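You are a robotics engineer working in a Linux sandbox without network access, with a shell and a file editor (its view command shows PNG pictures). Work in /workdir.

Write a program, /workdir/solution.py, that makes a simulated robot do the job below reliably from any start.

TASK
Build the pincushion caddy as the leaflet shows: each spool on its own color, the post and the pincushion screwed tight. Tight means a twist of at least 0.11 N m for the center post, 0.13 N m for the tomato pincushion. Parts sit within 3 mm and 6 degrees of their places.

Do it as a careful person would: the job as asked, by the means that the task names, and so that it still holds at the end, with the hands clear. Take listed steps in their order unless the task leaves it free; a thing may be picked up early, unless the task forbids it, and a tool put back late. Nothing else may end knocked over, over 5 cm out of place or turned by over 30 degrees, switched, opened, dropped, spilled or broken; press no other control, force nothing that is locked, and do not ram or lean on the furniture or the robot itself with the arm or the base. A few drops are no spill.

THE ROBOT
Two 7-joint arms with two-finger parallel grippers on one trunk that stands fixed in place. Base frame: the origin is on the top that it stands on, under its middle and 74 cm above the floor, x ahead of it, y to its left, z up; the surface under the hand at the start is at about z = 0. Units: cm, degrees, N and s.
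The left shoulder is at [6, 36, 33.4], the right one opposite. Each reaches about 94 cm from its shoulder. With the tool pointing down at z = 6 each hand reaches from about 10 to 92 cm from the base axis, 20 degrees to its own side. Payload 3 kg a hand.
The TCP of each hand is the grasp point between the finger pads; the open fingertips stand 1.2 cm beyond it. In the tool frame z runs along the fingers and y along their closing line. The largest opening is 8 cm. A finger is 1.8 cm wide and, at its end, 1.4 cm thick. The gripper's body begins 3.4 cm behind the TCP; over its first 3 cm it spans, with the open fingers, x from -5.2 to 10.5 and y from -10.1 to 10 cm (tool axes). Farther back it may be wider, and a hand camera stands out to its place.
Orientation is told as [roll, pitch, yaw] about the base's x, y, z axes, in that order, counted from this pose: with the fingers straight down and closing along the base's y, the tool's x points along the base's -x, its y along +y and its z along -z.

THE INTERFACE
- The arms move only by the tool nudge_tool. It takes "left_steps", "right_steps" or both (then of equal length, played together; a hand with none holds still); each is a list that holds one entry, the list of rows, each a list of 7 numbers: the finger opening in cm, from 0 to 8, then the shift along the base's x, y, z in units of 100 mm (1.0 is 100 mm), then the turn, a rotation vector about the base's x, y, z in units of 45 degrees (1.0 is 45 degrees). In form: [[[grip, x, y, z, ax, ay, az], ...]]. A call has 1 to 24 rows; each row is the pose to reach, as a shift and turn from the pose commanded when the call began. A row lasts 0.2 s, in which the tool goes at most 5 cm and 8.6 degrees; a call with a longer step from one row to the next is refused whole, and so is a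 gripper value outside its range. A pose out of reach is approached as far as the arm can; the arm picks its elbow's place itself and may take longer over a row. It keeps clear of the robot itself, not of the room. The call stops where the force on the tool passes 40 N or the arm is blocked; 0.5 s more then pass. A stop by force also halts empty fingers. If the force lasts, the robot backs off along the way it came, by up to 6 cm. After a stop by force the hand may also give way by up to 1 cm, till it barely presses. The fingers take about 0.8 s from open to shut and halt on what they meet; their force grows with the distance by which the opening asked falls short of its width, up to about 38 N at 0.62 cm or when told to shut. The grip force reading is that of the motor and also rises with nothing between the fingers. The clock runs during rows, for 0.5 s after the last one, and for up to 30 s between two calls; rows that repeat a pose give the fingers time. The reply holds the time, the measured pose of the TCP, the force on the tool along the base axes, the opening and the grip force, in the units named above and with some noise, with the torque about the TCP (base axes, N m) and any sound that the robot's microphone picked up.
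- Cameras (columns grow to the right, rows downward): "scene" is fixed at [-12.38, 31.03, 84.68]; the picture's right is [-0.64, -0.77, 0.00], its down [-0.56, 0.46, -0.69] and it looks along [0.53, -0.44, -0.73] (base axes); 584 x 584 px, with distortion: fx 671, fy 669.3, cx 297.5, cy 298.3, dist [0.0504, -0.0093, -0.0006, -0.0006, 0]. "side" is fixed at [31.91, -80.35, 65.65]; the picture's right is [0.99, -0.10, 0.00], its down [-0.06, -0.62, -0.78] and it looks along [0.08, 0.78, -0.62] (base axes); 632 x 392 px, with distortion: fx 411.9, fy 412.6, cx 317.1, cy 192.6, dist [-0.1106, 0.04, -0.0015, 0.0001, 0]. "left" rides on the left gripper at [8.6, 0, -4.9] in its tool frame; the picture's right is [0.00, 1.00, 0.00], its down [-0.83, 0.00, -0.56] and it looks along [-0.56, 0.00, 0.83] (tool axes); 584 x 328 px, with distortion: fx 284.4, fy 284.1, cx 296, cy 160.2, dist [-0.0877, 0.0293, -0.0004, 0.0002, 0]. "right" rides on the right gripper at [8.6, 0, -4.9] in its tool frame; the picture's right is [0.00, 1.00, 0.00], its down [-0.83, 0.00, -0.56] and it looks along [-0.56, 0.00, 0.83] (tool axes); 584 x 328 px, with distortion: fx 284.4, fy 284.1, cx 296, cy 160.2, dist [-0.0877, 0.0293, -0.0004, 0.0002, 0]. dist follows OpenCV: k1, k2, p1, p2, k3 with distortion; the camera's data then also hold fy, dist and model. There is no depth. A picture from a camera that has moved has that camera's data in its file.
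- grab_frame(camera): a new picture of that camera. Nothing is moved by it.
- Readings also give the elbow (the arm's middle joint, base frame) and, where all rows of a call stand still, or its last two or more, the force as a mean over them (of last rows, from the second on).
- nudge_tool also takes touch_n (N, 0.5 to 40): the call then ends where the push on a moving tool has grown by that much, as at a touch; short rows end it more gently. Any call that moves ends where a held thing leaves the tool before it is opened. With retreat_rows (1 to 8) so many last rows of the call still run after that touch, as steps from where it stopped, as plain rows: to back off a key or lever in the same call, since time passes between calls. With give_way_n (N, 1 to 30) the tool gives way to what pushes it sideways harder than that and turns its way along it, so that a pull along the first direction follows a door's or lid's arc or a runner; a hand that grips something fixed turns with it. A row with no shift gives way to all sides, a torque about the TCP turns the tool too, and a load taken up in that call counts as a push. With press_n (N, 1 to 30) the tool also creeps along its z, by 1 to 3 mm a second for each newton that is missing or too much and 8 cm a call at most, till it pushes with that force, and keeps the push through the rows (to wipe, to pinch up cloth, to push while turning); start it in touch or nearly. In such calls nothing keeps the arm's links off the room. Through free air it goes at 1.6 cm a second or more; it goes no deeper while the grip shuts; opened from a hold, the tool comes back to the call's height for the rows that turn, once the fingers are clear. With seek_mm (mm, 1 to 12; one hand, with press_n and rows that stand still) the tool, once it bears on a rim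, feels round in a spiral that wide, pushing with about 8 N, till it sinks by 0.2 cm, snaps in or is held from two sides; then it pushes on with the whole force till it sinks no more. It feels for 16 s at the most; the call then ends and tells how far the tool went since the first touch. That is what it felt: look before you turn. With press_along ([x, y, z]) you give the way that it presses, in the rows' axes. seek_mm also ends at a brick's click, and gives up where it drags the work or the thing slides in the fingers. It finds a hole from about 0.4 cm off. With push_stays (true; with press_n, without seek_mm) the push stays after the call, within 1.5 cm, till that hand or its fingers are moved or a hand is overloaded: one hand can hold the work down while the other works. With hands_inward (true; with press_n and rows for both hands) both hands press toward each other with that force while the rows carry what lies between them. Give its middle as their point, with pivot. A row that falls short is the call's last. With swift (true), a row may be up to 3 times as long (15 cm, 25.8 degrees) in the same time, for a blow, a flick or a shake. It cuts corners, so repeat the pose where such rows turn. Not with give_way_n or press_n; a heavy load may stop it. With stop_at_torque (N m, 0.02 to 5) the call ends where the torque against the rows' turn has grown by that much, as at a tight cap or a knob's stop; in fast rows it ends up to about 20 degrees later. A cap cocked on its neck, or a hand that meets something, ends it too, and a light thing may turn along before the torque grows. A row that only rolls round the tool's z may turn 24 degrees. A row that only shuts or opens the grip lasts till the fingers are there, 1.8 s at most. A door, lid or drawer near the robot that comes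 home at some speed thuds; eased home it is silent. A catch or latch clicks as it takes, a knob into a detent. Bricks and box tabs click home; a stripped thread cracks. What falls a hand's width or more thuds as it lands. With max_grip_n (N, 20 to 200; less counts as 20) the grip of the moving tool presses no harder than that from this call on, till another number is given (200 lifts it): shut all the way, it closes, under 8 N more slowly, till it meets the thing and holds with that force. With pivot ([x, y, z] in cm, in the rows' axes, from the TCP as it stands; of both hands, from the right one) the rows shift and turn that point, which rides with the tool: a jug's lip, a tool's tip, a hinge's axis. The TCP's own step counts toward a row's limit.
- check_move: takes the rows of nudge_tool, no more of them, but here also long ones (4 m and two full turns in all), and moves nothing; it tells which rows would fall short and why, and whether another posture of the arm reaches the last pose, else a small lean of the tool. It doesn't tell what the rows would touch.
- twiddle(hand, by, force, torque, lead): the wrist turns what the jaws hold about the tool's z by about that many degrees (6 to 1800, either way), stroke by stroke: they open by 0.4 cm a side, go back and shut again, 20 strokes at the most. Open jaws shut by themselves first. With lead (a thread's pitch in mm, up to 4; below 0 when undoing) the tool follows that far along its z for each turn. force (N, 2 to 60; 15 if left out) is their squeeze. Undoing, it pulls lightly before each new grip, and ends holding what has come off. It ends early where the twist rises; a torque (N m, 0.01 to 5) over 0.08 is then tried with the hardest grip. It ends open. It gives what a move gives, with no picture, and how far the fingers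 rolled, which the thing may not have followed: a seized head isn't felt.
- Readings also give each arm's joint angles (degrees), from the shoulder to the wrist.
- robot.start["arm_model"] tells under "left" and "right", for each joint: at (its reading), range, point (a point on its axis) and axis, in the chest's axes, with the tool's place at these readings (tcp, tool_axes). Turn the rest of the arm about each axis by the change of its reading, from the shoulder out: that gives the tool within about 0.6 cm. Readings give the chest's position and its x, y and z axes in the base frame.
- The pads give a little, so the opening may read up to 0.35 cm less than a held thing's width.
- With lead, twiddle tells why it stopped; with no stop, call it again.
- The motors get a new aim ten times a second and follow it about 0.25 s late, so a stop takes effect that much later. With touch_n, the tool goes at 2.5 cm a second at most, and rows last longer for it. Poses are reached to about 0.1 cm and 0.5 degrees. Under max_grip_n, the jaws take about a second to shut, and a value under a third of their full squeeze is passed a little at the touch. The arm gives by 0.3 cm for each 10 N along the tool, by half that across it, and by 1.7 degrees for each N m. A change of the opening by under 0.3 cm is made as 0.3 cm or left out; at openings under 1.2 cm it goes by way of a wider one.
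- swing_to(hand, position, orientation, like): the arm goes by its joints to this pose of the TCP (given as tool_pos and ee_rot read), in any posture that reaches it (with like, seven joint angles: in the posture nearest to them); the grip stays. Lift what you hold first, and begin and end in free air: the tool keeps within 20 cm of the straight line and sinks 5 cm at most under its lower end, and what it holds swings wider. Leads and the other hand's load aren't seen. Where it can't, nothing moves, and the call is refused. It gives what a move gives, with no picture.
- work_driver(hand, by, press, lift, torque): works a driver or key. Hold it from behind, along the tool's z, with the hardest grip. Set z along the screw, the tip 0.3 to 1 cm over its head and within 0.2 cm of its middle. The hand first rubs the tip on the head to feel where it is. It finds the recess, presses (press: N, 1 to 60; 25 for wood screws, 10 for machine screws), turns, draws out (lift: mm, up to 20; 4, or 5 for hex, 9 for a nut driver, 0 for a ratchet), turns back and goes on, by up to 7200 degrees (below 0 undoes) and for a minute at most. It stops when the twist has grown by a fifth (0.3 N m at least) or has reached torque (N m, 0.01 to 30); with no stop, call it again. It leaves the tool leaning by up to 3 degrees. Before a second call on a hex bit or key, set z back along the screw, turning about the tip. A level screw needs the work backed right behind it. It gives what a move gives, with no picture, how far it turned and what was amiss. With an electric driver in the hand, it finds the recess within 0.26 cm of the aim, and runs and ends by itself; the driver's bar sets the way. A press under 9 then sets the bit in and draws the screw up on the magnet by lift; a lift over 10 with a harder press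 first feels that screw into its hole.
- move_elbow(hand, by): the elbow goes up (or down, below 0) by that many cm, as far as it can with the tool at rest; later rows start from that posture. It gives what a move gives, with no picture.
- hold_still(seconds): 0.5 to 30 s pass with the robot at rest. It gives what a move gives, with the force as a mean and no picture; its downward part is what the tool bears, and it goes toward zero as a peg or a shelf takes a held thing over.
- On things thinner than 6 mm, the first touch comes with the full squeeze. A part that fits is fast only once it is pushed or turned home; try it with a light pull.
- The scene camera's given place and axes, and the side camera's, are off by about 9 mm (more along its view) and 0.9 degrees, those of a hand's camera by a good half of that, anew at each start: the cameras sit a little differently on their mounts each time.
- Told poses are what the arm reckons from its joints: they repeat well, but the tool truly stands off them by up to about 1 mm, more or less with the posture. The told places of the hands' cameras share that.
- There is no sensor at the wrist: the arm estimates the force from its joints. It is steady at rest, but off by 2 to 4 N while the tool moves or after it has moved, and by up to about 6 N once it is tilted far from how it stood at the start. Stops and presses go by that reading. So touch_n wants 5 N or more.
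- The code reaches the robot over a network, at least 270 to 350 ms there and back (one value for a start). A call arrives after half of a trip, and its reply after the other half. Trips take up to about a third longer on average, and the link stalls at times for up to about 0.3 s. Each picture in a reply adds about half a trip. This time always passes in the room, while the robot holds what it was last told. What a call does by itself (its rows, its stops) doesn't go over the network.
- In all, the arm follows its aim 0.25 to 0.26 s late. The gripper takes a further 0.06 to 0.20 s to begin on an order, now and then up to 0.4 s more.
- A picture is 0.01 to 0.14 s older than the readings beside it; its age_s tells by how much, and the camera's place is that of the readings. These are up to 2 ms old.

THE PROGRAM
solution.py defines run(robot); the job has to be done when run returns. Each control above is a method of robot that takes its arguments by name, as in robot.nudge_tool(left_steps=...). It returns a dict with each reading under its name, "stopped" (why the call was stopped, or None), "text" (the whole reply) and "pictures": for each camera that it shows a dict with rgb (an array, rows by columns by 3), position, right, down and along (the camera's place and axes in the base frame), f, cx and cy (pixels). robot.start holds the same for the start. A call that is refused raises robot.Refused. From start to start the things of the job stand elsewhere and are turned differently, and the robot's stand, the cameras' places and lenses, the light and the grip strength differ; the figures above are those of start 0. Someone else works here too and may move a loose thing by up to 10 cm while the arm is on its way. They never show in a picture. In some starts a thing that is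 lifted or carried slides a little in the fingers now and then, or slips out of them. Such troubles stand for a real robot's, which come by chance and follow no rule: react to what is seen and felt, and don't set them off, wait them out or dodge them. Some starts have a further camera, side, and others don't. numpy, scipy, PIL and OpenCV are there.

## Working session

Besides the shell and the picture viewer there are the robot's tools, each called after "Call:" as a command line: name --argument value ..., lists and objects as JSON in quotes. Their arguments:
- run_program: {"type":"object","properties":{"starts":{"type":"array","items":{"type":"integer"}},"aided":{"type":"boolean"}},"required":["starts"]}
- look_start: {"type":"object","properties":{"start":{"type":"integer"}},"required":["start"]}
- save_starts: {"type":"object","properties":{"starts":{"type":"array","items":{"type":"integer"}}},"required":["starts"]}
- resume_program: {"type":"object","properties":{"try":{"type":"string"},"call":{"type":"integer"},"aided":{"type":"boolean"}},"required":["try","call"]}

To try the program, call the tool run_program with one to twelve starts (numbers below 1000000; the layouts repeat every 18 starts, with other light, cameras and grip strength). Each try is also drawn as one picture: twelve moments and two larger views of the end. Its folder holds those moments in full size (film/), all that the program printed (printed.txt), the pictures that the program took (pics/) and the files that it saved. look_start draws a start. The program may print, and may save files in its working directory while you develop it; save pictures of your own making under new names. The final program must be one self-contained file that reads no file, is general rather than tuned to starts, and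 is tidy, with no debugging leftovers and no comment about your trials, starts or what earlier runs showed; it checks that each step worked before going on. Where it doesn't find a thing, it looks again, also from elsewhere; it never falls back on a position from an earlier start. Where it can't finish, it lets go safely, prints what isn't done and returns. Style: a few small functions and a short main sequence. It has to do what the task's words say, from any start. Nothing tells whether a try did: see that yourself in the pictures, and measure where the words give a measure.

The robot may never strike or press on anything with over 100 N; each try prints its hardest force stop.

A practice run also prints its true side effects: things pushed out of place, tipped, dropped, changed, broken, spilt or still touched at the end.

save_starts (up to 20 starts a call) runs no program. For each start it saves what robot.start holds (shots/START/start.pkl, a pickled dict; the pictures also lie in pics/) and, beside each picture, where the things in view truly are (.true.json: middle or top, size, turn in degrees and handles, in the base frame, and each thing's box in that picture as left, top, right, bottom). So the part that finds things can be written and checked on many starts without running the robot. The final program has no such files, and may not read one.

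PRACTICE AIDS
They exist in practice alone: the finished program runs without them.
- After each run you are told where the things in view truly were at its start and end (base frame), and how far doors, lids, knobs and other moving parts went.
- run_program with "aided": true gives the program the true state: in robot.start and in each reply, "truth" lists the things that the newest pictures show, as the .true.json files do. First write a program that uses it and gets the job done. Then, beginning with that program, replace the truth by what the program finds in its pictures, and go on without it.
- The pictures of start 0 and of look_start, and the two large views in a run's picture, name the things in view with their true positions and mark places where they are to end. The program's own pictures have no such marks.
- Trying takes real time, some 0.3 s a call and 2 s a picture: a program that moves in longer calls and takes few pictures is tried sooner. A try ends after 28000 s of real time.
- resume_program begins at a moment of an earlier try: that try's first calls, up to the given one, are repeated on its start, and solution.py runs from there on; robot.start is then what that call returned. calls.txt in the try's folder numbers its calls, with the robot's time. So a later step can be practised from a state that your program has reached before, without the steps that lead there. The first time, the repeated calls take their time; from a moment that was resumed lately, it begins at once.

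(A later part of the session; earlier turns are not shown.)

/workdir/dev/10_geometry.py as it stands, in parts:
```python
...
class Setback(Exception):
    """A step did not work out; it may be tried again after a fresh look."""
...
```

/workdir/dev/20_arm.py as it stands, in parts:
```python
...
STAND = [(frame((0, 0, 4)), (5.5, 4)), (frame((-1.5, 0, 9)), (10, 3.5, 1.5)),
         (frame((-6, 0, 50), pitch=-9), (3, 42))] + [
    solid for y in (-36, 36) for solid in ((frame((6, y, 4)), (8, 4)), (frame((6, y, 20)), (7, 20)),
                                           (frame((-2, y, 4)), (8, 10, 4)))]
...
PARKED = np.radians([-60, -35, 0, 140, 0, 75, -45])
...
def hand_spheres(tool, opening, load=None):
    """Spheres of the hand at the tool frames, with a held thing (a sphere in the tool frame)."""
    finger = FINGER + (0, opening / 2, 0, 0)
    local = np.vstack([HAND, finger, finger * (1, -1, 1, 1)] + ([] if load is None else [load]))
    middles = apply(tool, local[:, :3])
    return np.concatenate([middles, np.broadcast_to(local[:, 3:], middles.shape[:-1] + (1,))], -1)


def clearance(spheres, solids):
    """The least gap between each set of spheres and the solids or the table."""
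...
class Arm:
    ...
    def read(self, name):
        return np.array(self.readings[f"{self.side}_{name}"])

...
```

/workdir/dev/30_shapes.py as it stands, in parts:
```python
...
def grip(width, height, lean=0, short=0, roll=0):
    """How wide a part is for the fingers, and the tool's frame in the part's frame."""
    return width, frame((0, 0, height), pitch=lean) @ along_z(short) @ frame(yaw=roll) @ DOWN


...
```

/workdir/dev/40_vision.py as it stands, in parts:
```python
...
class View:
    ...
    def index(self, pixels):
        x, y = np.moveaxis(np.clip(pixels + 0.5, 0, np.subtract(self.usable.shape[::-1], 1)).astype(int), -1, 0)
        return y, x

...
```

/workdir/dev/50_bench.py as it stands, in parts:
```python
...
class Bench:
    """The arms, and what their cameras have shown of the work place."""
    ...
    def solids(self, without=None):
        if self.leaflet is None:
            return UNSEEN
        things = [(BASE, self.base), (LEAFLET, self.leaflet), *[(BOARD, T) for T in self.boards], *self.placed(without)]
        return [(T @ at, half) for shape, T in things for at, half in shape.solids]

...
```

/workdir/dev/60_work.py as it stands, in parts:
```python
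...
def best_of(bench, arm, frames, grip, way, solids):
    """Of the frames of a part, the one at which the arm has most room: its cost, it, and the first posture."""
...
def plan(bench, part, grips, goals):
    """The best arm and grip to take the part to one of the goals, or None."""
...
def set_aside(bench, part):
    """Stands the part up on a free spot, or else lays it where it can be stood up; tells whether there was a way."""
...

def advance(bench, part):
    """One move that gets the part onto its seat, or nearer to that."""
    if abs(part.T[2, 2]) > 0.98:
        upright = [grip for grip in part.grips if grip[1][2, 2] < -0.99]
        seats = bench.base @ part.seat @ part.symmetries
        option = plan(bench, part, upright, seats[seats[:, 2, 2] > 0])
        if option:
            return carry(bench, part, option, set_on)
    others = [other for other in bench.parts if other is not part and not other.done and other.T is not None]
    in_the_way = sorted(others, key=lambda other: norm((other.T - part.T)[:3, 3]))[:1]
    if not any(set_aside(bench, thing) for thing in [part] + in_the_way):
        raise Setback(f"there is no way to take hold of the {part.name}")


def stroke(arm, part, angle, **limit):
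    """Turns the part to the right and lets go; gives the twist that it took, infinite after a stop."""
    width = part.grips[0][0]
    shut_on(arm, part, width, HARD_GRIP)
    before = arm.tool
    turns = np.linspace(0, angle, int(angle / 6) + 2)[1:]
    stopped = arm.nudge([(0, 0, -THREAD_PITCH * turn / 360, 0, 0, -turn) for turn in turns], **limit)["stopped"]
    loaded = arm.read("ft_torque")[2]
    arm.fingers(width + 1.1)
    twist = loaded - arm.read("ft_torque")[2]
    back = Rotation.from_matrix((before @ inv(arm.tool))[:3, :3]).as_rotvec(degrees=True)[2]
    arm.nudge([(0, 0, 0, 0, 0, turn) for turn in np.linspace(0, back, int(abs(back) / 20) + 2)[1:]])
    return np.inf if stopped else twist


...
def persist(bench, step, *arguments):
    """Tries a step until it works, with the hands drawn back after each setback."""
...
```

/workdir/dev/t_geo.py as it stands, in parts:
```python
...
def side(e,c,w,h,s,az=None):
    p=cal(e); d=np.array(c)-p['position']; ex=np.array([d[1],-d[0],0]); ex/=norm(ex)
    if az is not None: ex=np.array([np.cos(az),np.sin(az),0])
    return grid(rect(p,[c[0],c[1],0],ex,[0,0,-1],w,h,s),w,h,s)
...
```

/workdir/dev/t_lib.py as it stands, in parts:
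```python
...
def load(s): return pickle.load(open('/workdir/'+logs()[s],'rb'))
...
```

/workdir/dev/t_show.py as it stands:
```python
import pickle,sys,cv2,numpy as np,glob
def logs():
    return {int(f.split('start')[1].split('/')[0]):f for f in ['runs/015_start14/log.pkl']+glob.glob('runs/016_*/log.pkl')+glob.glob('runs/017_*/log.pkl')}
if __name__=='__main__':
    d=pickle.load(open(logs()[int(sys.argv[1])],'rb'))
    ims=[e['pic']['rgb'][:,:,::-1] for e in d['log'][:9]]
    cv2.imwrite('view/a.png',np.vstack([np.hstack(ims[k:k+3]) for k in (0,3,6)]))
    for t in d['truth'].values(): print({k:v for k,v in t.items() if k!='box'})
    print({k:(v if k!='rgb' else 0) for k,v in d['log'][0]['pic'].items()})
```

```bash
cd /workdir && sed -n 44,57p runs/022_start3/printed.txt | cut -c1-220; sed -n 118,146p runs/022_start3/printed.txt | cut -c1-220; head -c 1500 runs/022_start3/calls.txt; cat dev/t_lib.py | head -60; cat dev/t_fit.py
```

```text
     lower to -0.15: left 0.31 dF [1.7 0.3 0.4] stopped in row 3 (left hand): the force 
  [33 591s] find purple [20.93 26.32  3.11] tilt 17.3 0.50/0.67 0.87/0.81 err [ 0.35 -0.18  0.57]/0 moved [-0.13 -0.12  0.15]
carry purple spool set_down right grip 0 cost 1.9 to [20.95 20.48  3.15] tilt 0.0
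  [34 612s] find purple [21.48 26.49  3.12] tilt 0.0 0.77/0.72 0.86/0.73 err [-0.09  0.02  0.11]/0 moved [ 0.51 -0.2  -0.19]
     go left 1.05 at [21.83 26.63  9.05] F [ 0.7 -1.2  0.9] q [ 38.  46.  41. 102. -37.  48. -78.] 
Setback: the hand can't get to the purple spool.
     go left 3.18 at [21.84 26.63  9.37] F [ 0.7 -0.5 -0.6] q [ 38.  45.  42. 102. -36.  48. -78.] 
     go left 9.69 at [21.84 26.63  9.36] F [ 0.9 -0.7 -0.7] q [ 38.  45.  42. 102. -36.  48. -78.] 
  [35 639s] map pincus [ 10.95 -22.54   3.23] tilt 0.0 0.97/0.69  
  [36 639s] map petal  [ 27.08 -18.01   2.45] tilt 0.0 0.88/0.98  
  [37 639s] map blue s [23.03 14.5   3.24] tilt 0.0 0.79/0.65 0.79/0.64  
  [38 639s] map pink s [34.22 17.93  3.25] tilt 0.0 0.83/0.73 0.84/0.76  
  [39 639s] map yellow [33.4  12.02  3.25] tilt 0.0 0.77/0.72 0.78/0.68  
  [40 639s] map purple [21.54 26.49  3.23] tilt 0.0 0.78/0.70 0.76/0.65  
     lower to -0.15: left 0.20 dF [-1.1 -1.2 -0.3] stopped in row 24 (left hand): the force
  [80 1060s] find yellow [24.83 -1.84  3.97] tilt 0.0 0.73/0.61 0.71/0.54 err [ 0.09 -0.03 -0.17]/0 moved [ 0.01  0.   -0.09]
carry pink spool set_on left grip 0 cost 1.5 to [19.18 -1.79  3.85] tilt 0.0
  [81 1068s] find pink s [34.22 17.9   3.12] tilt 0.0 0.91/0.85 err [-0.02  0.01  0.08]/0 moved [ 0.01 -0.07  0.09]
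  [82 1074s] find pink s [34.18 17.91  3.19] tilt 0.0 0.81/0.83 err [0.02 0.   0.01]/0 moved [ 0.04 -0.01 -0.07]
     width 2.94 16.9
  [83 1083s] held pink s NONE 0.76/0.00 0.83/0.00 err [ 0.02  0.09 -0.01]/0 
     lower to 1.00: left 0.06 dF [ 0.   1.9 -0.6] 
     lower to -0.15: left 0.14 dF [-1.1 -1.4  4.5] 
Setback: the pink spool doesn't sit well in the fingers.
  [84 1122s] map pincus [ 18.16 -18.96   3.34] tilt 0.0 0.97/0.73  
  [85 1122s] map petal  [ 27.02 -18.02   2.38] tilt 0.0 0.86/0.99  
  [86 1122s] map blue s [23.   14.5   3.32] tilt 0.0 0.80/0.62 0.81/0.68  
  [87 1122s] map pink s [34.25 17.95  3.34] tilt 0.0 0.22/-0.14 0.87/0.81  
carry pink spool set_on left grip 0 cost 1.7 to [19.16 -1.79  3.88] tilt 0.0
  [88 1138s] find pink s [34.31 17.94  3.1 ] tilt 0.0 0.88/0.86 err [0.   0.04 0.1 ]/0 moved [-0.06  0.01  0.24]
  [89 1144s] find pink s [34.25 17.93  3.19] tilt 0.0 0.80/0.85 err [0.06 0.01 0.01]/0 moved [ 0.06 -0.03 -0.09]
     width 2.94 16.6
  [90 1154s] held pink s NONE 0.79/0.00 0.83/0.00 err [-0.04 -0.    0.03]/0 
     lower to 1.00: left -0.07 dF [0.1 0.3 1.9] 
     lower to -0.15: left 0.28 dF [-0.4  0.4  0.9] stopped in row 10 (left hand): the force
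Setback: the pink spool doesn't sit well in the fingers.
  [91 1191s] map pincus [ 18.19 -19.02   3.27] tilt 0.0 0.92/0.75  
  [92 1191s] map petal  [ 27.09 -18.11   2.28] tilt 0.0 0.87/0.99  
  [93 1191s] map blue s [23.07 14.53  3.23] tilt 0.0 0.83/0.69 0.83/0.70  
  [94 1191s] map pink s [34.35 18.04  3.23] tilt 0.0 0.17/-0.12 0.86/0.74  
carry pink spool set_on right grip 0 cost 1.9 to [19.2  -1.81  3.85] tilt 0.0
  [95 1214s] find pink s [34.22 17.98  3.19] tilt 0.0 0.88/0.78 err [ 0.01 -0.03  0.01]/0 moved [0.07 0.12 0.05]
  [96 1220s] find pink s [34.21 18.    3.16] tilt 0.0 0.86/0.83 err [-0.   -0.01  0.04]/0 moved [-0.01  0.01  0.02]
1 2.1 s nudge_tool
2 3.3 s nudge_tool
3 5.3 s nudge_tool
4 7.4 s nudge_tool
5 9.3 s swing_to
6 11.4 s swing_to
7 13.0 s swing_to
8 14.3 s hold_still
9 14.7 s grab_frame
10 17.2 s swing_to
11 18.6 s hold_still
12 19.0 s grab_frame
13 25.2 s nudge_tool
14 26.8 s swing_to
15 28.2 s hold_still
16 28.5 s grab_frame
17 30.9 s swing_to
18 32.3 s hold_still
19 32.7 s grab_frame
20 35.1 s swing_to
21 36.5 s hold_still
22 36.9 s grab_frame
23 40.0 s swing_to
24 42.1 s swing_to
25 44.2 s swing_to
26 46.3 s swing_to
27 47.3 s nudge_tool
28 48.6 s hold_still
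29 49.0 s grab_frame
30 53.1 s nudge_tool
31 54.4 s hold_still
32 54.8 s grab_frame
33 59.0 s nudge_tool
34 60.4 s hold_still
35 60.8 s grab_frame
36 65.0 s nudge_tool
37 66.3 s hold_still
38 66.7 s grab_frame
39 99.2 s swing_to
40 101.5 s swing_to
41 104.1 s swing_to
42 106.5 s swing_to
43 107.8 s hold_still
44 108.3 s grab_frame
45 110.4 s swing_to
46 111.7 s hold_still
47 112.3 s grab_frame
48 117.9 s nudge_tool
49 119.6 s swing_to
50 121.0 s hold_still
51 121.3 s grab_frame
52 123.8 s swing_to
53 125.1 s hold_still
54 125.5 s grab_frame
55 127.8 s swing_to
56 129.2 s hold_still
57 129.5 s grab_frame
58 132.5 s swing_to
59 134.3 s swing_to
60 135.4 s nudge_tool
61 136.7 s hold_still
62 137.1 s grab_frame
63 141.3 s nudge_tool
64 142.7 s hold_still
65 143.0 s grab_frame
66 147.2 s nudge_tool
67 148.5 s hold_still
68 148.9 s grab_frame
69 153.0 s nudge_tool
70 154.4 s hold_still
71 154.7 s grab_frame
72 186.4 s nudge_tool
73 189.0 s import sys,pickle,time,glob
sys.path.insert(0,'/workdir/dev')
from t_show import logs
for f in ('10_geometry','30_shapes','40_vision'): exec(open(f'/workdir/dev/{f}.py').read())
np.set_printoptions(suppress=True,precision=2,linewidth=190)
def load(s): return pickle.load(open('/workdir/'+logs()[s],'rb'))
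def mk(d,side,tags,mount=None):
    return [View(e['pic'],e['tool'],d['cam'][side] if mount is None else mount,e['width']) for e in d['log'] if e['side']==side and e['tag'] in tags]
def overlay(v,items,sc=1):
    im=v.rgb[:,:,::-1].copy(); im[v.usable<0.5]//=2
    im=cv2.resize(im,None,fx=sc,fy=sc,interpolation=cv2.INTER_CUBIC)
    for shape,T in items:
        pts,px,n,w=v.edges(shape,T,2); 
        if not len(pts): continue
        p0=v.project(apply(T,pts))
        for a,b,ww in zip(p0,px,w):
            cv2.circle(im,tuple(np.round(((a+0.5)*sc-0.5)*16).astype(int).tolist()),8,(0,255,0) if norm(a-b)<0.8 and ww>0.2 else (0,0,255),-1,cv2.LINE_AA,4)
    return im
def grid(ims,cols,name='a'):
    H=max(i.shape[0] for i in ims); W=max(i.shape[1] for i in ims)
    ims=[cv2.copyMakeBorder(i,0,H-i.shape[0],0,W-i.shape[1],0) for i in ims]
    while len(ims)%cols: ims.append(0*ims[0])
    cv2.imwrite(f'/workdir/view/{name}.png',np.vstack([np.hstack(ims[k:k+cols]) for k in range(0,len(ims),cols)]))
def pose6(T): return np.r_[T[:3,3],Rotation.from_matrix(T[:3,:3]).as_rotvec(degrees=True)]
import sys; sys.path.insert(0,'/workdir/dev')
import pickle,time
for f in ('10_geometry','20_arm','30_shapes','40_vision','50_bench','60_work'): exec(open(f'/workdir/dev/{f}.py').read())
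from crop import entries, crop, grid
np.set_printoptions(suppress=True,precision=2,linewidth=190)
class Rb: start=pickle.load(open('/workdir/shots/13/start.pkl','rb'))
def view_of(e):
    v=View(e['pic'],e['tool'],e['mount'],e['opening']); v.judge(e['white']); return v
def bench_of(e):
    b=Bench(Rb); b.base=e['base']; b.leaflet=e.get('leaflet',frame((51,3,13.3)))
    for p,(T,done,seat) in zip(b.parts,e.get('parts',[])): p.T,p.done,p.seat=T,done,seat
    return b,[p for p in b.parts if p.name==e['part']][0]
def held_spread(v,T):
    c=np.abs(v.tool[:3,1]@T[:3,:3]); return np.r_[0.5*(1-c)+0.02,0.2*c+0.005]
def local(e,v,prior):
    b,part=bench_of(e); part.T=prior
    if e['held']:
        v=copy.copy(v); v.usable=v.inside
        return b.fit(part,[v],held_spread(v,prior))
    b.find(part,[v]); return part.T
if __name__=='__main__':
  t0=time.time(); errs=[]
  for run in sys.argv[2:]:
    for n,e in entries(run).items():
        if not e['truth'] or e['before'] is None: continue
        c=np.array(e['truth']['centre']); tt=e['truth']['tilt']
        te=lambda T: min(abs(tilt_of(T)-tt),abs(180-tilt_of(T)-tt))
        G=min((e['T'],e['before']),key=lambda T: te(T)+10*norm(T[:3,3]-c)).copy()
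        if norm(G[:3,3]-c)>1 or te(G)>5: continue
        G[:3,3]=c; v=view_of(e)
        sp=held_spread(v,G)*(1,1,1,.8,.8,.8) if e['held'] else np.array([.3,.3,.3,.1,.1,.1])
        prior=G@screw_step(RANDOM.normal(size=6)*sp*float(sys.argv[1]))
        try: R=local(e,v,prior)
        except Setback as x: print(n,x); continue
        if R is None: print(n,'NONE'); continue
        errs.append((norm(R[:3,3]-c),te(R)))
        if errs[-1][0]>0.25 or te(R)>4: print(n,e['part'],'held' if e['held'] else '',f"prior {norm(prior[:3,3]-c):.2f}/{te(prior):.0f} fine {(R[:3,3]-c)@v.tool[:3,:3]}/{te(R):.0f}")
  print(len(errs),np.percentile(errs,[50,90,100],axis=0).T,time.time()-t0)
```

```bash
cd /workdir && awk '$2>600 && $2<632' runs/022_start3/calls.txt; cat > dev/t_x.py <<'E'
import sys; sys.path.insert(0,'/workdir/dev')
from t_fit import *
class Rb: start=pickle.load(open('/workdir/shots/3/start.pkl','rb'))
b=Bench(Rb); L,R=b.arms
q=np.radians([[38,46,41,102,-37,48,-78.]])
tool,links=R.links(q); print(tool[0])
own=np.vstack([links[0,4:],hand_spheres(tool[0],4.3)])
t2,l2=L.links(PARKED[None]); other=np.vstack([l2[0],hand_spheres(t2[0],4.3)])
G=cdist(own[:,:3],other[:,:3])-own[:,3:]-other[:,3]
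print(G.min(),np.unravel_index(G.argmin(),G.shape), G.min(1))
print(clearance(own[None],STAND))
print(np.degrees(R.low),np.degrees(R.high))
E
python3 dev/t_x.py
```

```text
264 600.3 s swing_to
265 603.3 s swing_to
266 605.9 s swing_to
267 608.0 s swing_to
268 610.1 s swing_to
269 611.6 s hold_still
270 611.9 s grab_frame
271 617.6 s nudge_tool
272 618.7 s nudge_tool
273 619.7 s nudge_tool
274 622.7 s nudge_tool
275 625.2 s swing_to
276 627.3 s swing_to
277 629.5 s swing_to
278 630.9 s hold_still
279 631.2 s grab_frame
[[ 1.   -0.09 -0.03 22.67]
 [-0.09 -1.   -0.01 26.43]
 [-0.03  0.02 -1.    8.85]
 [ 0.    0.    0.    1.  ]]
1.3117531466366774 (np.int64(34), np.int64(0)) [37.9  34.13 25.85 21.78 23.68  9.54 15.26  7.16  3.91 12.18 12.04 12.18 12.61 13.3  14.25 15.41 14.58 18.21 15.44 18.97  9.24  9.46 10.44 12.09 12.33 10.21 12.81 10.74 19.03 15.59  5.76
  9.07  4.68  2.27  1.31 20.77 19.88 21.08 20.2  18.27 19.73 18.8  20.06 19.14 16.77]
[6.59]
[-154.  -89. -154.   10. -154.  -23. -199.] [154.  89. 154. 170. 154. 140. 109.]
```

```bash
cd /workdir && cat dev/t_off.py dev/t_show.py | head -90; sed -n 57,100p runs/022_start3/printed.txt | grep -v "map " | cut -c1-200
```

```text
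# offline: the calibration and mapping on the dataset
import sys,pickle,time
sys.path.insert(0,'/workdir/dev')
from t_show import logs
for f in ('10_geometry','20_arm','30_shapes','40_vision','50_bench','60_work'): exec(open(f'/workdir/dev/{f}.py').read())
np.set_printoptions(suppress=True,precision=2,linewidth=190)
def pose6(T): return np.r_[T[:3,3],Rotation.from_matrix(T[:3,:3]).as_rotvec(degrees=True)]
cal=pickle.load(open('/workdir/dev/cal.pkl','rb'))
class Rb: start=pickle.load(open('/workdir/shots/13/start.pkl','rb'))
def offline(s,side,exag=1):
    d=pickle.load(open('/workdir/'+logs()[s],'rb')); b=Bench(Rb); arm=b.arms[side=='right']; b.arm=arm
    B,m=cal[s,side]; e=inv(m)@d['cam'][side]; arm.mount=m@screw_step(exag*np.r_[e[:3,3],Rotation.from_matrix(e[:3,:3]).as_rotvec()])
    def vs(tag):
        out=[View(e['pic'],e['tool'],arm.mount,e['width']) for e in d['log'] if e['side']==side and e['tag']==tag]
        for v in out: v.judge(np.median(v.colours,(0,1))-(*PAINTS['table'][0],-0.2))
        return out
    firsts=[vs('first'),[]]
    b.overlook=lambda *a: firsts.pop(0); b.sweep=lambda a: vs('survey'); b.circle=lambda a: vs('cal')[1:]
    return d,b,arm,B,m
if __name__=='__main__':
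  for s in sorted(logs())[int(sys.argv[1])::2]:
    for side in ('left','right'):
        t0=time.time(); d,b,arm,B,m=offline(s,side,float(sys.argv[2])); seen={}
        for e in d['log']:
            for t in e['truth']: seen[(t['name'],tuple(t['centre']))]=t
        try: far=b.calibrate(arm); b.map_out(far)
        except Setback as e: print(s,side,'SETBACK',e); continue
        t=d['truth']['caddy leaflet']
        out=f"{s} {side[0]} {np.abs(pose6(inv(m)@arm.mount)).max():.2f} leaf {pose6(inv(frame(t['centre'],t['yaw']+90))@b.leaflet)[[0,1,5]].round(1)} boards "
        for T in b.boards: out+=f"{min(np.abs(pose6(inv(frame(c,t['yaw']+90))@T)[[0,1,5]]).max() for (n,c),t in seen.items() if 'board' in n):.1f} "
        out+=''.join(str(int(np.degrees(np.arctan2(*(b.base@p.seat-b.base)[1::-1,3]))//90%4)) for p in b.parts[1:5])+' '
        for p in b.parts:
            if p.T is None: out+=f'{p.name} NONE '; continue
            tn=p.name.split()[-1]; (n,c),t=min(((k,t) for k,t in seen.items() if tn in k[0]),key=lambda kt:norm(kt[0][1]-p.T[:3,3]))
            out+=f"| {p.name[:3]} {norm(c-p.T[:3,3]):.1f}/{min(abs(tilt_of(p.T)-t['tilt']),abs(180-tilt_of(p.T)-t['tilt'])):.0f}"
        print(out,round(time.time()-t0),flush=True)
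import pickle,sys,cv2,numpy as np,glob
def logs():
    return {int(f.split('start')[1].split('/')[0]):f for f in ['runs/015_start14/log.pkl']+glob.glob('runs/016_*/log.pkl')+glob.glob('runs/017_*/log.pkl')}
if __name__=='__main__':
    d=pickle.load(open(logs()[int(sys.argv[1])],'rb'))
    ims=[e['pic']['rgb'][:,:,::-1] for e in d['log'][:9]]
    cv2.imwrite('view/a.png',np.vstack([np.hstack(ims[k:k+3]) for k in (0,3,6)]))
    for t in d['truth'].values(): print({k:v for k,v in t.items() if k!='box'})
    print({k:(v if k!='rgb' else 0) for k,v in d['log'][0]['pic'].items()})
carry purple spool set_down left grip 3 cost 3.8 to [ 13.01 -16.49   3.15] tilt 0.0
  [41 661s] find purple [21.45 26.45  2.85] tilt 0.0 0.85/0.61 0.86/0.70 err [-0.22  0.    0.31]/0 moved [-0.27 -0.01  0.28]
  [42 670s] find purple [21.55 26.47  3.12] tilt 0.0 0.60/0.83 0.59/0.85 err [-0.04 -0.02  0.09]/0 moved [ 0.18 -0.02 -0.22]
     width 2.85 20.4
  [43 679s] held purple [21.38 26.41 14.48] tilt 5.2 0.58/0.89 0.61/0.71 err [ 0.06 -0.05  0.13]/0 moved [ 0.06 -0.01  0.17]
  [44 686s] held purple [ 12.72 -16.72  14.66] tilt 10.9 0.73/0.87 0.70/0.86 err [0.2  0.04 0.23]/0 moved [0.15 0.   0.12]
     lower to -0.15: left 0.39 dF [0.1 0.3 1. ] stopped in row 4 (left hand): the force 
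  [45 708s] find purple [ 13.26 -16.62   3.06] tilt 16.4 0.20/0.34 0.94/0.92 err [ 0.28 -0.15  0.54]/0 moved [-0.31 -0.25  0.13]
carry pincushion set_down left grip 1 cost 2.9 to [ 19.01 -18.48   3.09] tilt 0.0
  [46 724s] find pincus [ 10.8  -22.66   3.1 ] tilt 0.0 0.85/0.73 0.86/0.73 err [-0.17 -0.    0.08]/0 moved [-0.1  -0.06  0.19]
  [47 731s] find pincus [ 10.96 -22.3    3.28] tilt 0.0 0.78/0.40 0.74/0.34 err [ 0.11 -0.05 -0.25]/0 moved [ 0.28 -0.05 -0.33]
     width 5.31 19.6
  [48 740s] held pincus [ 11.05 -22.06  16.09] tilt 5.8 0.33/0.82 0.50/0.79 err [ 0.25 -0.02 -0.66]/0 moved [ 0.05 -0.02 -0.4 ]
  [49 749s] held pincus [ 19.26 -18.49  16.11] tilt 0.8 0.51/0.69 0.35/0.71 err [ 0.29 -0.01 -0.7 ]/0 moved [ 0.05 -0.01 -0.06]
     lower to -0.15: left 0.71 dF [-0.4  0.5  0.6] stopped in row 5 (left hand): the force 
  [50 772s] find pincus [ 18.4  -18.49   3.2 ] tilt 0.0 0.80/0.63 0.86/0.68 err [-0.14 -0.01 -0.05]/0 moved [-0.4   0.04  0.69]
carry pincushion set_down left grip 0 cost 2.3 to [ 19.01 -18.48   3.09] tilt 0.0
  [51 785s] find pincus [ 18.59 -18.46   3.44] tilt 0.0 0.72/0.59 0.77/0.56 err [ 0.09  0.   -0.35]/0 moved [ 0.18  0.05 -0.24]
  [52 792s] find pincus [ 18.49 -18.49   3.26] tilt 0.0 0.69/0.66 0.72/0.51 err [-0.   -0.01 -0.16]/0 moved [-0.1  -0.01  0.19]
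     width 5.38 20.2
  [53 801s] held pincus [ 18.61 -18.39  15.85] tilt 12.5 0.63/0.82 0.66/0.69 err [ 0.15 -0.06 -0.24]/0 moved [ 0.17 -0.01 -0.14]
  [54 805s] held pincus [ 19.22 -18.35  15.81] tilt 14.0 0.60/0.80 0.64/0.65 err [ 0.18 -0.07 -0.21]/0 moved [ 0.03 -0.   -0.01]
     lower to -0.15: left 0.60 dF [ 0.4 -0.3  0.2] stopped in row 4 (left hand): the force 
  [55 828s] find pincus [ 18.36 -18.93   3.27] tilt 0.0 0.82/0.65 0.86/0.60 err [-0.09  0.01 -0.15]/0 moved [-0.69  0.08  0.46]
carry pincushion set_down left grip 0 cost 2.0 to [ 19.01 -18.48   3.09] tilt 0.0
  [56 841s] find pincus [ 18.42 -18.85   3.45] tilt 0.0 0.80/0.51 0.81/0.43 err [ 0.03 -0.04 -0.35]/0 moved [ 0.09 -0.05 -0.18]
  [57 848s] find pincus [ 18.34 -18.89   3.27] tilt 0.0 0.70/0.44 0.73/0.65 err [-0.05 -0.03 -0.17]/0 moved [-0.09  0.01  0.18]
     width 5.38 20.5
  [58 858s] held pincus [ 18.48 -18.78  15.66] tilt 12.2 0.50/0.72 0.59/0.68 err [ 0.17  0.06 -0.06]/0 moved [ 0.11  0.01 -0.  ]
  [59 862s] held pincus [ 19.09 -18.4   15.7 ] tilt 18.9 0.59/0.77 0.41/0.74 err [ 0.21  0.   -0.2 ]/1 moved [ 0.01 -0.02 -0.04]
     lower to -0.15: left 0.61 dF [-0.9  0.8  1.9] stopped in row 4 (left hand): the force 
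  [60 884s] find pincus [ 18.13 -19.02   3.24] tilt 0.0 0.30/0.63 0.82/0.66 err [-0.11 -0.02 -0.11]/0 moved [-0.89 -0.01  0.64]
carry pincushion set_down left grip 1 cost 2.6 to [ 19.01 -18.48   3.09] tilt 0.0
  [61 897s] find pincus [ 18.09 -19.01   3.22] tilt 0.0 0.82/0.73 0.85/0.66 err [-0.15 -0.02 -0.06]/0 moved [-0.03 -0.02  0.04]
  [62 904s] find pincus NONE 0.61/0.00 0.62/0.00 err [-0.15 -0.02 -0.06]/0 
Setback: the pincushion isn't where it was.
carry purple spool set_on left grip 0 cost 2.1 to [24.88  3.82  3.85] tilt 0.0
```

```bash
cd /workdir && mkdir -p dev/maps && sed -i "s|        t=d\['truth'\]\['caddy leaflet'\]|        pickle.dump((b.base,b.leaflet,b.boards,[(p.T,p.seat) for p in b.parts]),open(f'/workdir/dev/maps/{s}{side[0]}.pkl','wb'))\n&|" dev/t_off.py && export OMP_NUM_THREADS=1 OPENBLAS_NUM_THREADS=1 && (python3 dev/t_off.py 0 1 > /tmp/o0.txt 2>&1 & python3 dev/t_off.py 1 1 > /tmp/o1.txt 2>&1; wait); cat /tmp/o0.txt /tmp/o1.txt
```

```text
0 l 0.02 leaf [ 0.   0.1 -0.2] boards 0.1 0.0 0321 | cen 0.6/42| pur 0.1/0| yel 0.1/0| pin 0.1/0| blu 0.1/0| pet 0.2/0| pin 0.1/0 26
0 r 0.02 leaf [-0.1 -0.3 -0.2] boards 0.1 0.1 0321 | cen 0.3/2| pur 0.1/0| yel 0.1/0| pin 0.1/0| blu 0.1/0| pet 0.2/0| pin 0.1/0 26
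2 l 0.01 leaf [ 0.   0.5 -0.1] boards 0.1 0.1 0321 | cen 0.1/0| pur 0.1/0| yel 0.0/1| pin 0.1/0| blu 0.1/0| pet 0.1/0| pin 0.1/0 25
2 r 0.03 leaf [-0.  -0.4 -0.3] boards 0.0 0.1 0321 | cen 0.2/0| pur 0.2/0| yel 0.2/7| pin 0.2/0| blu 0.2/0| pet 0.1/0| pin 0.1/0 20
5 l 0.02 leaf [-0.1  0.6  0.1] boards 0.3 0.1 0321 | cen 0.1/0| pur 0.1/3| yel 0.1/0| pin 0.0/0| blu 0.0/0| pet 0.1/0| pin 0.1/0 24
5 r 0.03 leaf [-0.  -0.2  0.1] boards 0.3 0.4 0321 | cen 0.1/0| pur 0.1/2| yel 0.2/0| pin 0.1/0| blu 0.1/0| pet 0.1/0| pin 0.1/0 18
14 l 0.02 leaf [-0.1 -0.5  0. ] boards 0.1 0.1 0321 | cen 0.1/2| pur 0.3/6| yel 0.1/0| pin 0.5/2| blu 0.1/0| pet 0.1/0| pin 0.2/2 22
14 r 0.01 leaf [-0.1 -0.4 -0.1] boards 0.1 0.0 0321 | cen 0.1/0| pur 0.2/0| yel 0.0/0| pin 0.8/4| blu 0.0/0| pet 0.0/0| pin 0.1/1 21
25 l 0.03 leaf [-0.6  0.1  1.5] boards 0.2 0.0 0321 | cen 0.3/1| pur 0.1/0| yel 0.0/0| pin 0.1/0| blu 0.1/0| pet 0.2/0| pin 0.2/0 23
25 r 0.01 leaf [-0.1 -0.5 -0.5] boards 0.3 0.1 0321 | cen 0.1/1| pur 0.0/0| yel 0.0/0| pin 0.1/0| blu 0.1/0| pet 0.1/0| pin 0.1/0 23
27 l 0.03 leaf [-0.1 -0.3 -0.1] boards 0.2 0.1 0321 | cen 0.1/0| pur 0.1/0| yel 0.1/0| pin 0.0/0| blu 0.1/0| pet 0.2/0| pin 0.1/0 24
27 r 0.03 leaf [-0.2 -0.5 -0. ] boards 0.2 0.1 0321 | cen 0.1/0| pur 0.1/0| yel 0.1/0| pin 0.1/0| blu 0.2/0| pet 0.1/0| pin 0.1/0 24
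29 l 0.03 leaf [-0.1 -0.3 -0.5] boards 0.1 0.3 0321 | cen 0.7/9| pur 0.1/3| yel 0.2/0| pin 0.2/0| blu 0.1/0| pet 0.3/0| pin 0.2/0 23
29 r 0.02 leaf [-0.2 -0.2 -0.1] boards 0.1 0.1 0321 | cen 0.7/15| pur 0.1/2| yel 0.1/0| pin 0.1/0| blu 0.1/0| pet 0.0/0| pin 0.0/0 22
31 l 0.03 leaf [ 0.  -0.4 -0. ] boards 0.5 0.1 0321 | cen 0.1/0| pur 0.1/1| yel 0.1/0| pin 0.1/0| blu 0.0/0| pet 0.2/0| pin 0.2/0 23
31 r 0.03 leaf [-0.1 -0.4 -0.1] boards 0.5 0.1 0321 | cen 0.1/0| pur 0.1/2| yel 0.1/0| pin 0.1/0| blu 0.1/0| pet 0.1/0| pin 0.2/0 24
34 l 0.01 leaf [-0.1  0.2 -0.2] boards 0.1 0.1 0321 | cen 0.0/0| pur 0.1/0| yel 0.1/0| pin 0.3/4| blu 0.1/0| pet 0.1/0| pin 0.2/0 23
34 r 0.01 leaf [-0.1 -0.5 -0.2] boards 0.1 0.2 0321 | cen 0.1/0| pur 0.1/1| yel 0.2/0| pin 0.4/2| blu 0.1/0| pet 0.0/0| pin 0.0/0 25
37 l 0.01 leaf [-0.1  0.3 -0.5] boards 0.1 0.1 0321 | cen 0.2/1| pur 0.1/0| yel 0.1/0| pin 0.1/1| blu 0.1/0| pet 0.1/0| pin 0.1/0 23
37 r 0.03 leaf [-0.1 -0.5 -0.4] boards 0.0 0.1 0321 | cen 0.1/0| pur 0.1/0yellow spool NONE | pin 0.1/0| blu 0.1/0| pet 0.1/0| pin 0.1/0 23
1 l 0.02 leaf [-0.1  0.3 -0.4] boards 0.0 0.1 0321 | cen 0.0/0| pur 0.0/0| yel 0.1/0| pin 0.8/2| blu 0.1/0| pet 0.1/0| pin 0.0/0 26
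1 r 0.01 leaf [-0.1 -0.6 -0.5] boards 0.1 0.1 0321 | cen 0.1/0| pur 0.1/0| yel 0.1/0| pin 0.3/2| blu 0.1/0| pet 0.1/0| pin 0.1/0 25
3 l 0.02 leaf [-0.1  0.4 -0. ] boards 0.1 0.0 0321 | cen 0.1/0| pur 0.2/0| yel 0.1/0| pin 0.1/0| blu 0.1/0| pet 0.0/0| pin 0.1/0 26
3 r 0.00 leaf [-0.1 -0.3  0.3] boards 0.0 0.4 0321 | cen 0.2/0| pur 0.1/0| yel 0.1/0| pin 0.1/0| blu 0.1/0| pet 0.1/0| pin 0.2/0 20
6 l 0.02 leaf [-0.1  0.7  0.3] boards 0.0 0.3 0321 | cen 0.1/0| pur 0.1/1| yel 0.1/0| pin 0.2/0| blu 0.2/1| pet 0.0/0| pin 0.1/1 23
6 r 0.01 leaf [-0.  -0.2  0.2] boards 0.1 0.2 0321 | cen 0.1/0| pur 0.1/2| yel 0.3/0| pin 0.1/0| blu 0.7/5| pet 0.1/0| pin 0.1/0 18
22 l 0.01 leaf [-0.  -0.2  0.1] boards 0.4 0.1 0321 | cen 0.1/0| pur 0.1/0| yel 0.2/5| pin 0.1/0| blu 0.1/0| pet 0.1/0| pin 0.2/0 24
22 r 0.00 leaf [ 0.  -0.2  0. ] boards 0.4 0.1 0321 | cen 0.1/0| pur 0.0/0| yel 0.1/4| pin 0.1/0| blu 0.0/0| pet 0.1/0| pin 0.1/0 23
26 l 0.02 leaf [-0.6 -0.2 -1.8] boards 0.4 0.1 0321 | cen 0.1/0| pur 0.1/3| yel 0.0/0| pin 0.1/1| blu 0.1/0| pet 0.1/0| pin 0.1/0 23
26 r 0.01 leaf [-0.2 -0.3  0.3] boards 0.3 0.1 0321 | cen 0.1/0| pur 0.3/3| yel 0.1/0| pin 0.0/2| blu 0.1/0| pet 0.1/0| pin 0.1/0 23
28 l 0.02 leaf [ 0.  -0.5 -0.2] boards 0.1 0.3 0321 | cen 0.2/3| pur 0.1/0| yel 0.1/0| pin 0.1/0| blu 0.0/1| pet 0.1/0| pin 0.1/0 22
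28 r 0.01 leaf [-0.  -0.6 -0.3] boards 0.1 0.4 0321 | cen 0.2/1| pur 0.1/0| yel 0.1/3| pin 0.1/0| blu 0.1/1| pet 0.1/0| pin 0.1/1 22
30 l 0.01 leaf [-0.  -0.4 -0.2] boards 0.2 0.1 0321 | cen 0.1/0| pur 0.1/0| yel 0.1/0| pin 0.1/1| blu 0.1/0| pet 0.1/0| pin 0.0/0 23
30 r 0.02 leaf [ 0.  -0.5 -0.2] boards 0.2 0.1 0321 | cen 0.2/0| pur 0.0/0| yel 0.1/0| pin 0.1/1| blu 0.2/0| pet 0.2/0| pin 0.2/0 23
33 l 0.03 leaf [ 0.  -0.4  0.1] boards 0.1 0.1 0321 | cen 0.1/0| pur 0.0/1| yel 0.0/0| pin 0.1/0| blu 0.1/0| pet 0.1/0| pin 0.1/0 23
33 r 0.01 leaf [-0.1 -0.5 -0.1] boards 0.1 0.1 0321 | cen 0.1/0| pur 0.1/2| yel 0.1/0| pin 0.1/0| blu 0.1/0| pet 0.2/0| pin 0.1/0 24
35 l 0.04 leaf [-0.  -0.2  0.2] boards 0.1 0.0 0321 | cen 0.1/0| pur 0.1/0| yel 0.1/0| pin 0.0/0| blu 0.1/1| pet 0.1/0| pin 0.1/0 25
35 r 0.02 leaf [-0.  -0.3  0.4] boards 0.0 0.1 0321 | cen 0.0/0| pur 0.2/0| yel 0.2/0| pin 0.1/0| blu 0.2/0| pet 0.1/0| pin 0.1/0 25
```

```bash
cd /workdir && python3 - <<'E'
import re
p='dev/60_work.py'; s=open(p).read()
old=s[s.index('def advance(bench, part):'):s.index('def stroke(')]
new='''def advance(bench, part):
    """One move that gets the part onto its seat, or nearer to that."""
    seats = bench.base @ part.seat @ part.symmetries
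    option = plan(bench, part, [grip for grip in part.grips if grip[1][2, 2] < -0.99], seats[seats[:, 2, 2] > 0])
    if option:
        return carry(bench, part, option, set_on)
    others = [other for other in bench.parts if other is not part and not other.done and other.T is not None]
    others.sort(key=lambda other: norm((other.T - part.T)[:3, 3]))
    if not any(set_aside(bench, thing) for thing in [part] + others[:2]):
        raise Setback(f"there is no way to take hold of the {part.name}")


'''
s=s.replace(old,new); open(p,'w').write(s)
E
cat > dev/t_plan.py <<'E'
# offline: the planning on mapped layouts, with moves as teleports
import sys,pickle,time,glob
for f in ('10_geometry','20_arm','30_shapes','40_vision','50_bench','60_work'): exec(open(f'/workdir/dev/{f}.py').read())
np.set_printoptions(suppress=True,precision=1,linewidth=190)
class Rb: start=pickle.load(open('/workdir/shots/13/start.pkl','rb'))
def bench_for(s):
    b=Bench(Rb); ms=[pickle.load(open(f'/workdir/dev/maps/{s}{k}.pkl','rb')) for k in 'rl']
    b.base,b.leaflet,b.boards,_=ms[0]
    for i,p in enumerate(b.parts):
        p.T,p.seat=ms[0][3][i]
        if p.T is None: p.T=ms[1][3][i][0]
    for a in b.arms: a.readings[f'{a.side}_joint angles']=np.degrees(PARKED); a.grip=0
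    return b
OUT=[]
def carry(bench,part,option,put):
    k=[i for i,g in enumerate(part.grips) if g is option[2]][0]; arm=option[1]; bench.arm=arm
    OUT.append(f"{part.name[:4]}{'>' if put is set_on else '_'}{arm.side[0]}{k}({option[0]:.1f})"+('' if put is set_on else f"{option[5][:2,3].round()}{'L' if abs(option[5][2,2])<.5 else ''}"))
    part.T=option[5]; arm.readings[f'{arm.side}_joint angles']=np.degrees(option[6]); arm.other.readings[f'{arm.other.side}_joint angles']=np.degrees(PARKED)
def screw_down(bench,part):
    c=[best_of(bench,arm,part.T@part.symmetries,part.grips[0],way_round,bench.solids(part))[0] for arm in bench.arms]; OUT.append(f'screw{np.array(c)}')
Bench.survey=lambda *a: None
withdraw=lambda arm: None
if __name__=='__main__':
  ss=sorted({int(f.split('/')[-1][:-5]) for f in glob.glob('/workdir/dev/maps/*.pkl')},key=lambda s:s%18)
  if sys.argv[1] in 'ab': ss=ss[sys.argv[1]=='b'::2]
  else: ss=[s for s in ss if str(s%18) in sys.argv[1:]]
  for s in ss:
    b=bench_for(s); OUT.clear(); t0=time.time()
    try:
        for p in b.parts: persist(b,install,p)
    except Setback as e: OUT.append('FAIL')
    print(s%18,*OUT,round(time.time()-t0),flush=True)
E
export OMP_NUM_THREADS=1 OPENBLAS_NUM_THREADS=1 && (python3 dev/t_plan.py a > /tmp/o0.txt 2>&1 & python3 dev/t_plan.py b > /tmp/o1.txt 2>&1; wait); cat /tmp/o0.txt /tmp/o1.txt
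```

```text
0 cent_r2(7.8)[41. 10.]L cent_r1(3.5)[37. 10.] cent>r0(0.9) screw[1.1 1. ] purp>r0(0.9) yell>r0(0.9) pink>r0(1.2) blue>r0(1.1) peta>r1(2.1) pinc>l0(1.8) screw[1.  1.2] 10
Setback: the center post doesn't get to its place.
Setback: the center post doesn't get to its place.
Setback: the center post doesn't get to its place.
Setback: the center post doesn't get to its place.
1 pinc_l1(2.7)[36.  9.] cent_r1(6.6)[ 18. -21.] cent_r3(2.8)[ 18. -21.] cent_r3(2.2)[ 18. -21.] cent_r3(2.2)[ 18. -21.] cent_r3(2.7)[ 18. -21.] cent_r3(2.5)[ 18. -21.] cent_r3(2.6)[ 18. -21.] cent_r3(2.4)[ 18. -21.] cent_r3(2.6)[ 18. -23.] cent_r3(2.9)[ 18. -23.] cent_r3(3.1)[ 18. -21.] cent_r3(2.7)[ 18. -21.] cent_r3(2.6)[ 18. -23.] cent_r3(2.9)[ 18. -21.] cent_r3(3.4)[ 18. -21.] cent_r3(2.6)[ 18. -21.] cent_r3(2.5)[ 18. -23.] cent_r3(2.9)[ 18. -23.] cent_r3(3.0)[ 18. -21.] cent_r3(3.2)[ 18. -21.] cent_r3(3.2)[ 24. -23.] cent>l0(2.1) screw[1.2 1.7] purp>r0(1.4) yell>r0(1.2) pink_l3(4.1)[24. 15.] pink>r0(1.9) blue>r0(1.0) peta>l1(2.1) pinc>l0(1.1) screw[1.  1.4] 51
3 cent>l0(1.3) screw[1.1 1.2] purp_l3(3.6)[ 13. -16.] purp>l0(1.4) yell>l0(1.1) pink>l0(1.5) blue>r0(1.7) peta>l1(2.3) pinc_l1(2.3)[ 19. -18.] pinc>l0(1.4) screw[1.2 1.3] 8
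5 cent>l0(1.7) screw[1.7 1.1] purp_r3(7.2)[18. -7.] purp>l0(2.1) yell>r0(1.9) pink_r3(3.8)[24. -9.] pink>r0(1.8) blue>r0(0.8) peta>r1(1.7) pinc>l0(2.5) screw[1.8 1.1] 11
7 cent_r4(6.0)[37. 14.]L cent_r3(3.8)[ 29. -21.] cent>l0(1.4) screw[1.  1.1] purp_l3(3.1)[31. 18.] purp>r0(1.3) yell>r0(0.8) pink>r0(1.0) blue>r0(1.1) peta>r1(1.8) pinc>l0(2.2) screw[1.  1.1] 12
9 cent>l0(0.9) screw[0.9 1.2] purp>r0(1.3) yell>r0(0.9) pink>r0(1.1) blue>r0(1.1) peta>r1(2.0) pinc_l1(2.7)[ 29. -24.] pinc>l0(1.1) screw[0.9 1.2] 8
Setback: the purple spool doesn't get to its place.
Setback: the purple spool doesn't get to its place.
Setback: the purple spool doesn't get to its place.
Setback: the purple spool doesn't get to its place.
Setback: the purple spool doesn't get to its place.
Setback: the purple spool doesn't get to its place.
Setback: the purple spool doesn't get to its place.
Setback: the purple spool doesn't get to its place.
11 cent_l3(3.5)[19. 20.] cent>r0(2.1) screw[1.3 1.1] blue_r0(1.5)[27. 14.] pink_r0(0.7)[21. 18.] pink_r0(0.6)[21. 14.] pink_r0(0.6)[21. 16.] pink_r0(0.5)[21. 14.] pink_r0(0.6)[21. 16.] pink_r0(1.0)[21. 18.] pink_r0(1.0)[21. 20.] pink_r0(1.2)[21. 14.] pink_r0(1.0)[21. 14.] pink_r0(1.0)[21. 16.] pink_r0(1.0)[21. 14.] pink_r0(1.0)[21. 16.] pink_r0(0.7)[21. 14.] pink_r0(1.1)[21. 20.] pink_r0(1.5)[21. 14.] pink_r0(0.8)[21. 18.] pink_r0(1.0)[21. 16.] pink_r0(1.2)[21. 14.] pink_r0(1.1)[21. 14.] pink_r0(1.1)[21. 14.] pink_r0(1.0)[21. 16.] pink_r0(1.1)[21. 14.] pink_r0(0.9)[21. 14.] pink_r0(1.2)[21. 16.] pink_r0(1.1)[21. 16.] pink_r0(1.2)[21. 14.] pink_r0(1.5)[21. 14.] pink_r0(1.2)[21. 14.] pink_r0(1.0)[21. 14.] pink_r0(0.9)[21. 14.] pink_r0(1.4)[21. 16.] pink_r0(1.3)[21. 16.] pink_r0(1.4)[21. 16.] pink_r0(0.8)[21. 16.] pink_r0(1.1)[21. 18.] pink_r0(0.9)[21. 14.] pink_r0(1.4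)[21. 16.] pink_r0(1.0)[21. 16.] pink_r0(1.1)[21. 14.] FAIL 174
13 cent>l0(0.9) screw[1.  1.1] purp_r3(4.3)[ 29. -20.] purp>l0(1.4) yell>l0(0.9) pink>l0(1.1) blue>r0(1.5) peta>r1(1.9) pinc_l1(2.6)[ 31. -18.] pinc>l0(1.1) screw[1.1 1.1] 9
15 cent_l5(6.9)[ 29. -21.]L cent_l3(3.8)[32. 22.] cent>r0(1.3) screw[1.1 1. ] purp_l3(5.8)[32. 18.] purp>r0(1.3) yell>r0(1.1) pink>r0(1.1) blue>r0(0.9) peta>r1(2.1) pinc>l0(1.9) screw[1.  1.2] 13
17 cent>l0(1.0) screw[1.1 1.1] purp>r0(1.3) yell>r0(1.1) pink>r0(0.9) blue_r3(4.9)[ 23. -11.] blue>l0(1.6) peta>l1(1.6) pinc>l0(1.3) screw[1.1 1.1] 7
1 pinc_l1(2.8)[36. 10.] cent_r1(6.4)[28. 10.] cent>r0(0.9) screw[1.1 1.1] purp>r0(0.9) yell>r0(1.2) pink_l1(4.8)[26. 22.] pink>r0(1.9) blue>r0(1.1) peta>l1(2.1) pinc>l0(1.1) screw[1.  1.4] 11
2 cent>l0(1.2) screw[1.2 1.1] purp_l3(2.7)[18. 25.] purp_r3(3.7)[ 24. -13.] purp>l0(1.7) yell_r2(4.0)[ 24. -11.]L yell_r3(3.2)[18. 25.] yell_r3(3.3)[ 24. -13.] yell>l0(1.5) pink>r0(1.6) blue>r0(1.0) peta>r1(1.9) pinc>l0(2.1) screw[1.3 1.1] 18
4 cent>l0(1.1) screw[0.9 1.2] purp>r0(1.3) yell_l1(6.4)[37.  9.] yell>l0(1.0) pink>l0(0.9) blue>r0(1.4) peta>l1(2.1) pinc_l1(2.1)[ 31. -31.] pinc>l0(1.2) screw[0.9 1.2] 8
Setback: the blue spool doesn't get to its place.
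Setback: the blue spool doesn't get to its place.
Setback: the blue spool doesn't get to its place.
Setback: the blue spool doesn't get to its place.
Setback: the blue spool doesn't get to its place.
Setback: the blue spool doesn't get to its place.
Setback: the blue spool doesn't get to its place.
Setback: the blue spool doesn't get to its place.
6 cent>l0(1.2) screw[1.2 1.1] purp_l3(3.5)[24. 26.] purp>r0(2.1) yell_r3(2.6)[ 18. -11.] yell>l0(1.4) pink>r0(1.6) pinc_l4(7.5)[ 18. -11.] pinc_l0(1.6)[ 18. -11.] pinc_l0(1.3)[ 18. -13.] pinc_l0(1.4)[ 24. -11.] pinc_l0(1.4)[ 18. -13.] pinc_l0(1.6)[ 18. -11.] pinc_l0(1.7)[ 18. -13.] pinc_l0(1.5)[ 18. -13.] pinc_l0(1.8)[ 24. -13.] pinc_l0(2.1)[ 18. -13.] pinc_l0(1.6)[ 18. -11.] pinc_l0(1.9)[ 18. -13.] pinc_l0(1.8)[ 18. -13.] pinc_l0(1.9)[ 18. -11.] pinc_l0(1.9)[ 18. -13.] pinc_l0(1.6)[ 18. -11.] pinc_l0(1.8)[ 18. -13.] pinc_l2(3.6)[32. 20.] pinc_r1(2.9)[26. 24.] pinc_r0(1.8)[26. 20.] pinc_r0(1.7)[26. 20.] pinc_r0(2.3)[32. 20.] pinc_r0(2.2)[36. 20.] pinc_r0(1.7)[26. 24.] pinc_r0(1.9)[26. 22.] pinc_r0(2.1)[28. 20.] pinc_r0(1.9)[26. 22.] pinc_r0(2.4)[28. 20.] pinc_r0(2.0)[36. 20.] pinc_r0(2.1)[36. 20.] pinc_r0(2.1)[26. 20.] pinc_r0(3.3)[28. 20.] pinc_r0(2.5)[26. 20.] pinc_r0(3.1)[26. 20.] pinc_r2(3.1)[26. 20.] pinc_r0(2.1)[26. 20.] pinc_r0(2.2)[26. 22.] pinc_r0(1.8)[26. 20.] pinc_r0(1.4)[28. 20.] pinc_r0(2.6)[28. 20.] FAIL 184
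8 cent>l0(1.1) screw[1.1 1.1] purp_l1(5.4)[31. 23.] purp>r0(1.4) yell>r0(1.0) pink_l3(3.8)[31. 31.] pink>r0(1.7) blue>r0(1.0) peta>r1(1.7) pinc>l0(2.0) screw[1.1 1.1] 7
Setback: the center post doesn't get to its place.
Setback: the center post doesn't get to its place.
Setback: the center post doesn't get to its place.
Setback: the center post doesn't get to its place.
Setback: the center post doesn't get to its place.
Setback: the center post doesn't get to its place.
Setback: the center post doesn't get to its place.
Setback: the center post doesn't get to its place.
10 pinc_r0(4.0)[41.  9.] blue_r1(4.2)[23. 17.] blue_r0(0.7)[31. 13.] blue_r0(0.4)[31. 13.] blue_r0(0.4)[33.  9.] blue_r0(0.5)[33.  9.] blue_r0(0.5)[31. 11.] blue_r0(0.7)[31. 11.] blue_r0(0.6)[29. 15.] blue_r0(0.8)[31.  9.] blue_r0(0.7)[23. 17.] blue_r0(0.8)[31. 11.] blue_r0(0.6)[23. 15.] blue_r0(0.7)[31.  9.] blue_r0(0.8)[31. 13.] blue_r0(0.6)[23. 15.] blue_r0(0.6)[31. 13.] blue_r0(0.7)[33.  9.] blue_r0(0.8)[31. 11.] blue_r0(0.5)[23. 15.] blue_r0(0.8)[29. 15.] blue_r0(0.7)[31. 13.] blue_r0(0.5)[33.  9.] blue_r0(0.9)[31.  9.] blue_r0(0.6)[23. 15.] blue_r0(1.1)[29. 15.] blue_r0(1.0)[31. 11.] blue_r0(1.0)[29. 15.] blue_r0(0.9)[31. 15.] pinc_l0(2.2)[33.  9.] pinc_r0(3.1)[41.  9.] pinc_r0(1.5)[23. 15.] pinc_r0(2.3)[37.  9.] pinc_r0(3.0)[37.  9.] pinc_r0(2.0)[33.  9.] pinc_l0(2.2)[33.  9.] pinc_l0(3.2)[37.  9.] pinc_l0(2.9)[41.  9.] pinc_l1(2.2)[ 23. -21.] pinc_l0(2.3)[33.  9.] FAIL 213
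12 cent>l0(1.0) screw[0.9 1.1] purp>r0(1.5) yell>r0(1.0) pink_l1(5.4)[31. 22.] pink>r0(1.6) blue>r0(0.9) peta>r1(2.1) pinc>l0(1.8) screw[1.  1.2] 7
Setback: there is no way to take hold of the pincushion.
Setback: there is no way to take hold of the pincushion.
Setback: there is no way to take hold of the pincushion.
Setback: there is no way to take hold of the pincushion.
Setback: there is no way to take hold of the pincushion.
Setback: there is no way to take hold of the pincushion.
Setback: there is no way to take hold of the pincushion.
Setback: there is no way to take hold of the pincushion.
14 cent_r4(6.1)[31. 21.]L cent_l1(4.1)[31. 31.] cent>r0(1.5) screw[1.2 0.9] purp_l3(5.2)[29. 25.] purp>r0(1.4) yell>r0(0.9) pink_r3(4.9)[ 23. -11.] pink>l0(1.4) blue>r0(1.4) peta>r1(1.6) FAIL 29
16 cent>l0(1.1) screw[1.  1.2] purp_r3(4.3)[ 18. -16.] purp>l0(1.5) yell>l0(1.4) pink_l4(4.5)[ 18. -16.]L pink_l1(3.4)[32. 15.] pink>r0(1.6) blue_r3(2.9)[18. 23.] blue_r3(2.5)[26. 19.] blue>r0(1.1) peta>l1(2.2) pinc>l0(1.3) screw[1.1 1.2] 19
```

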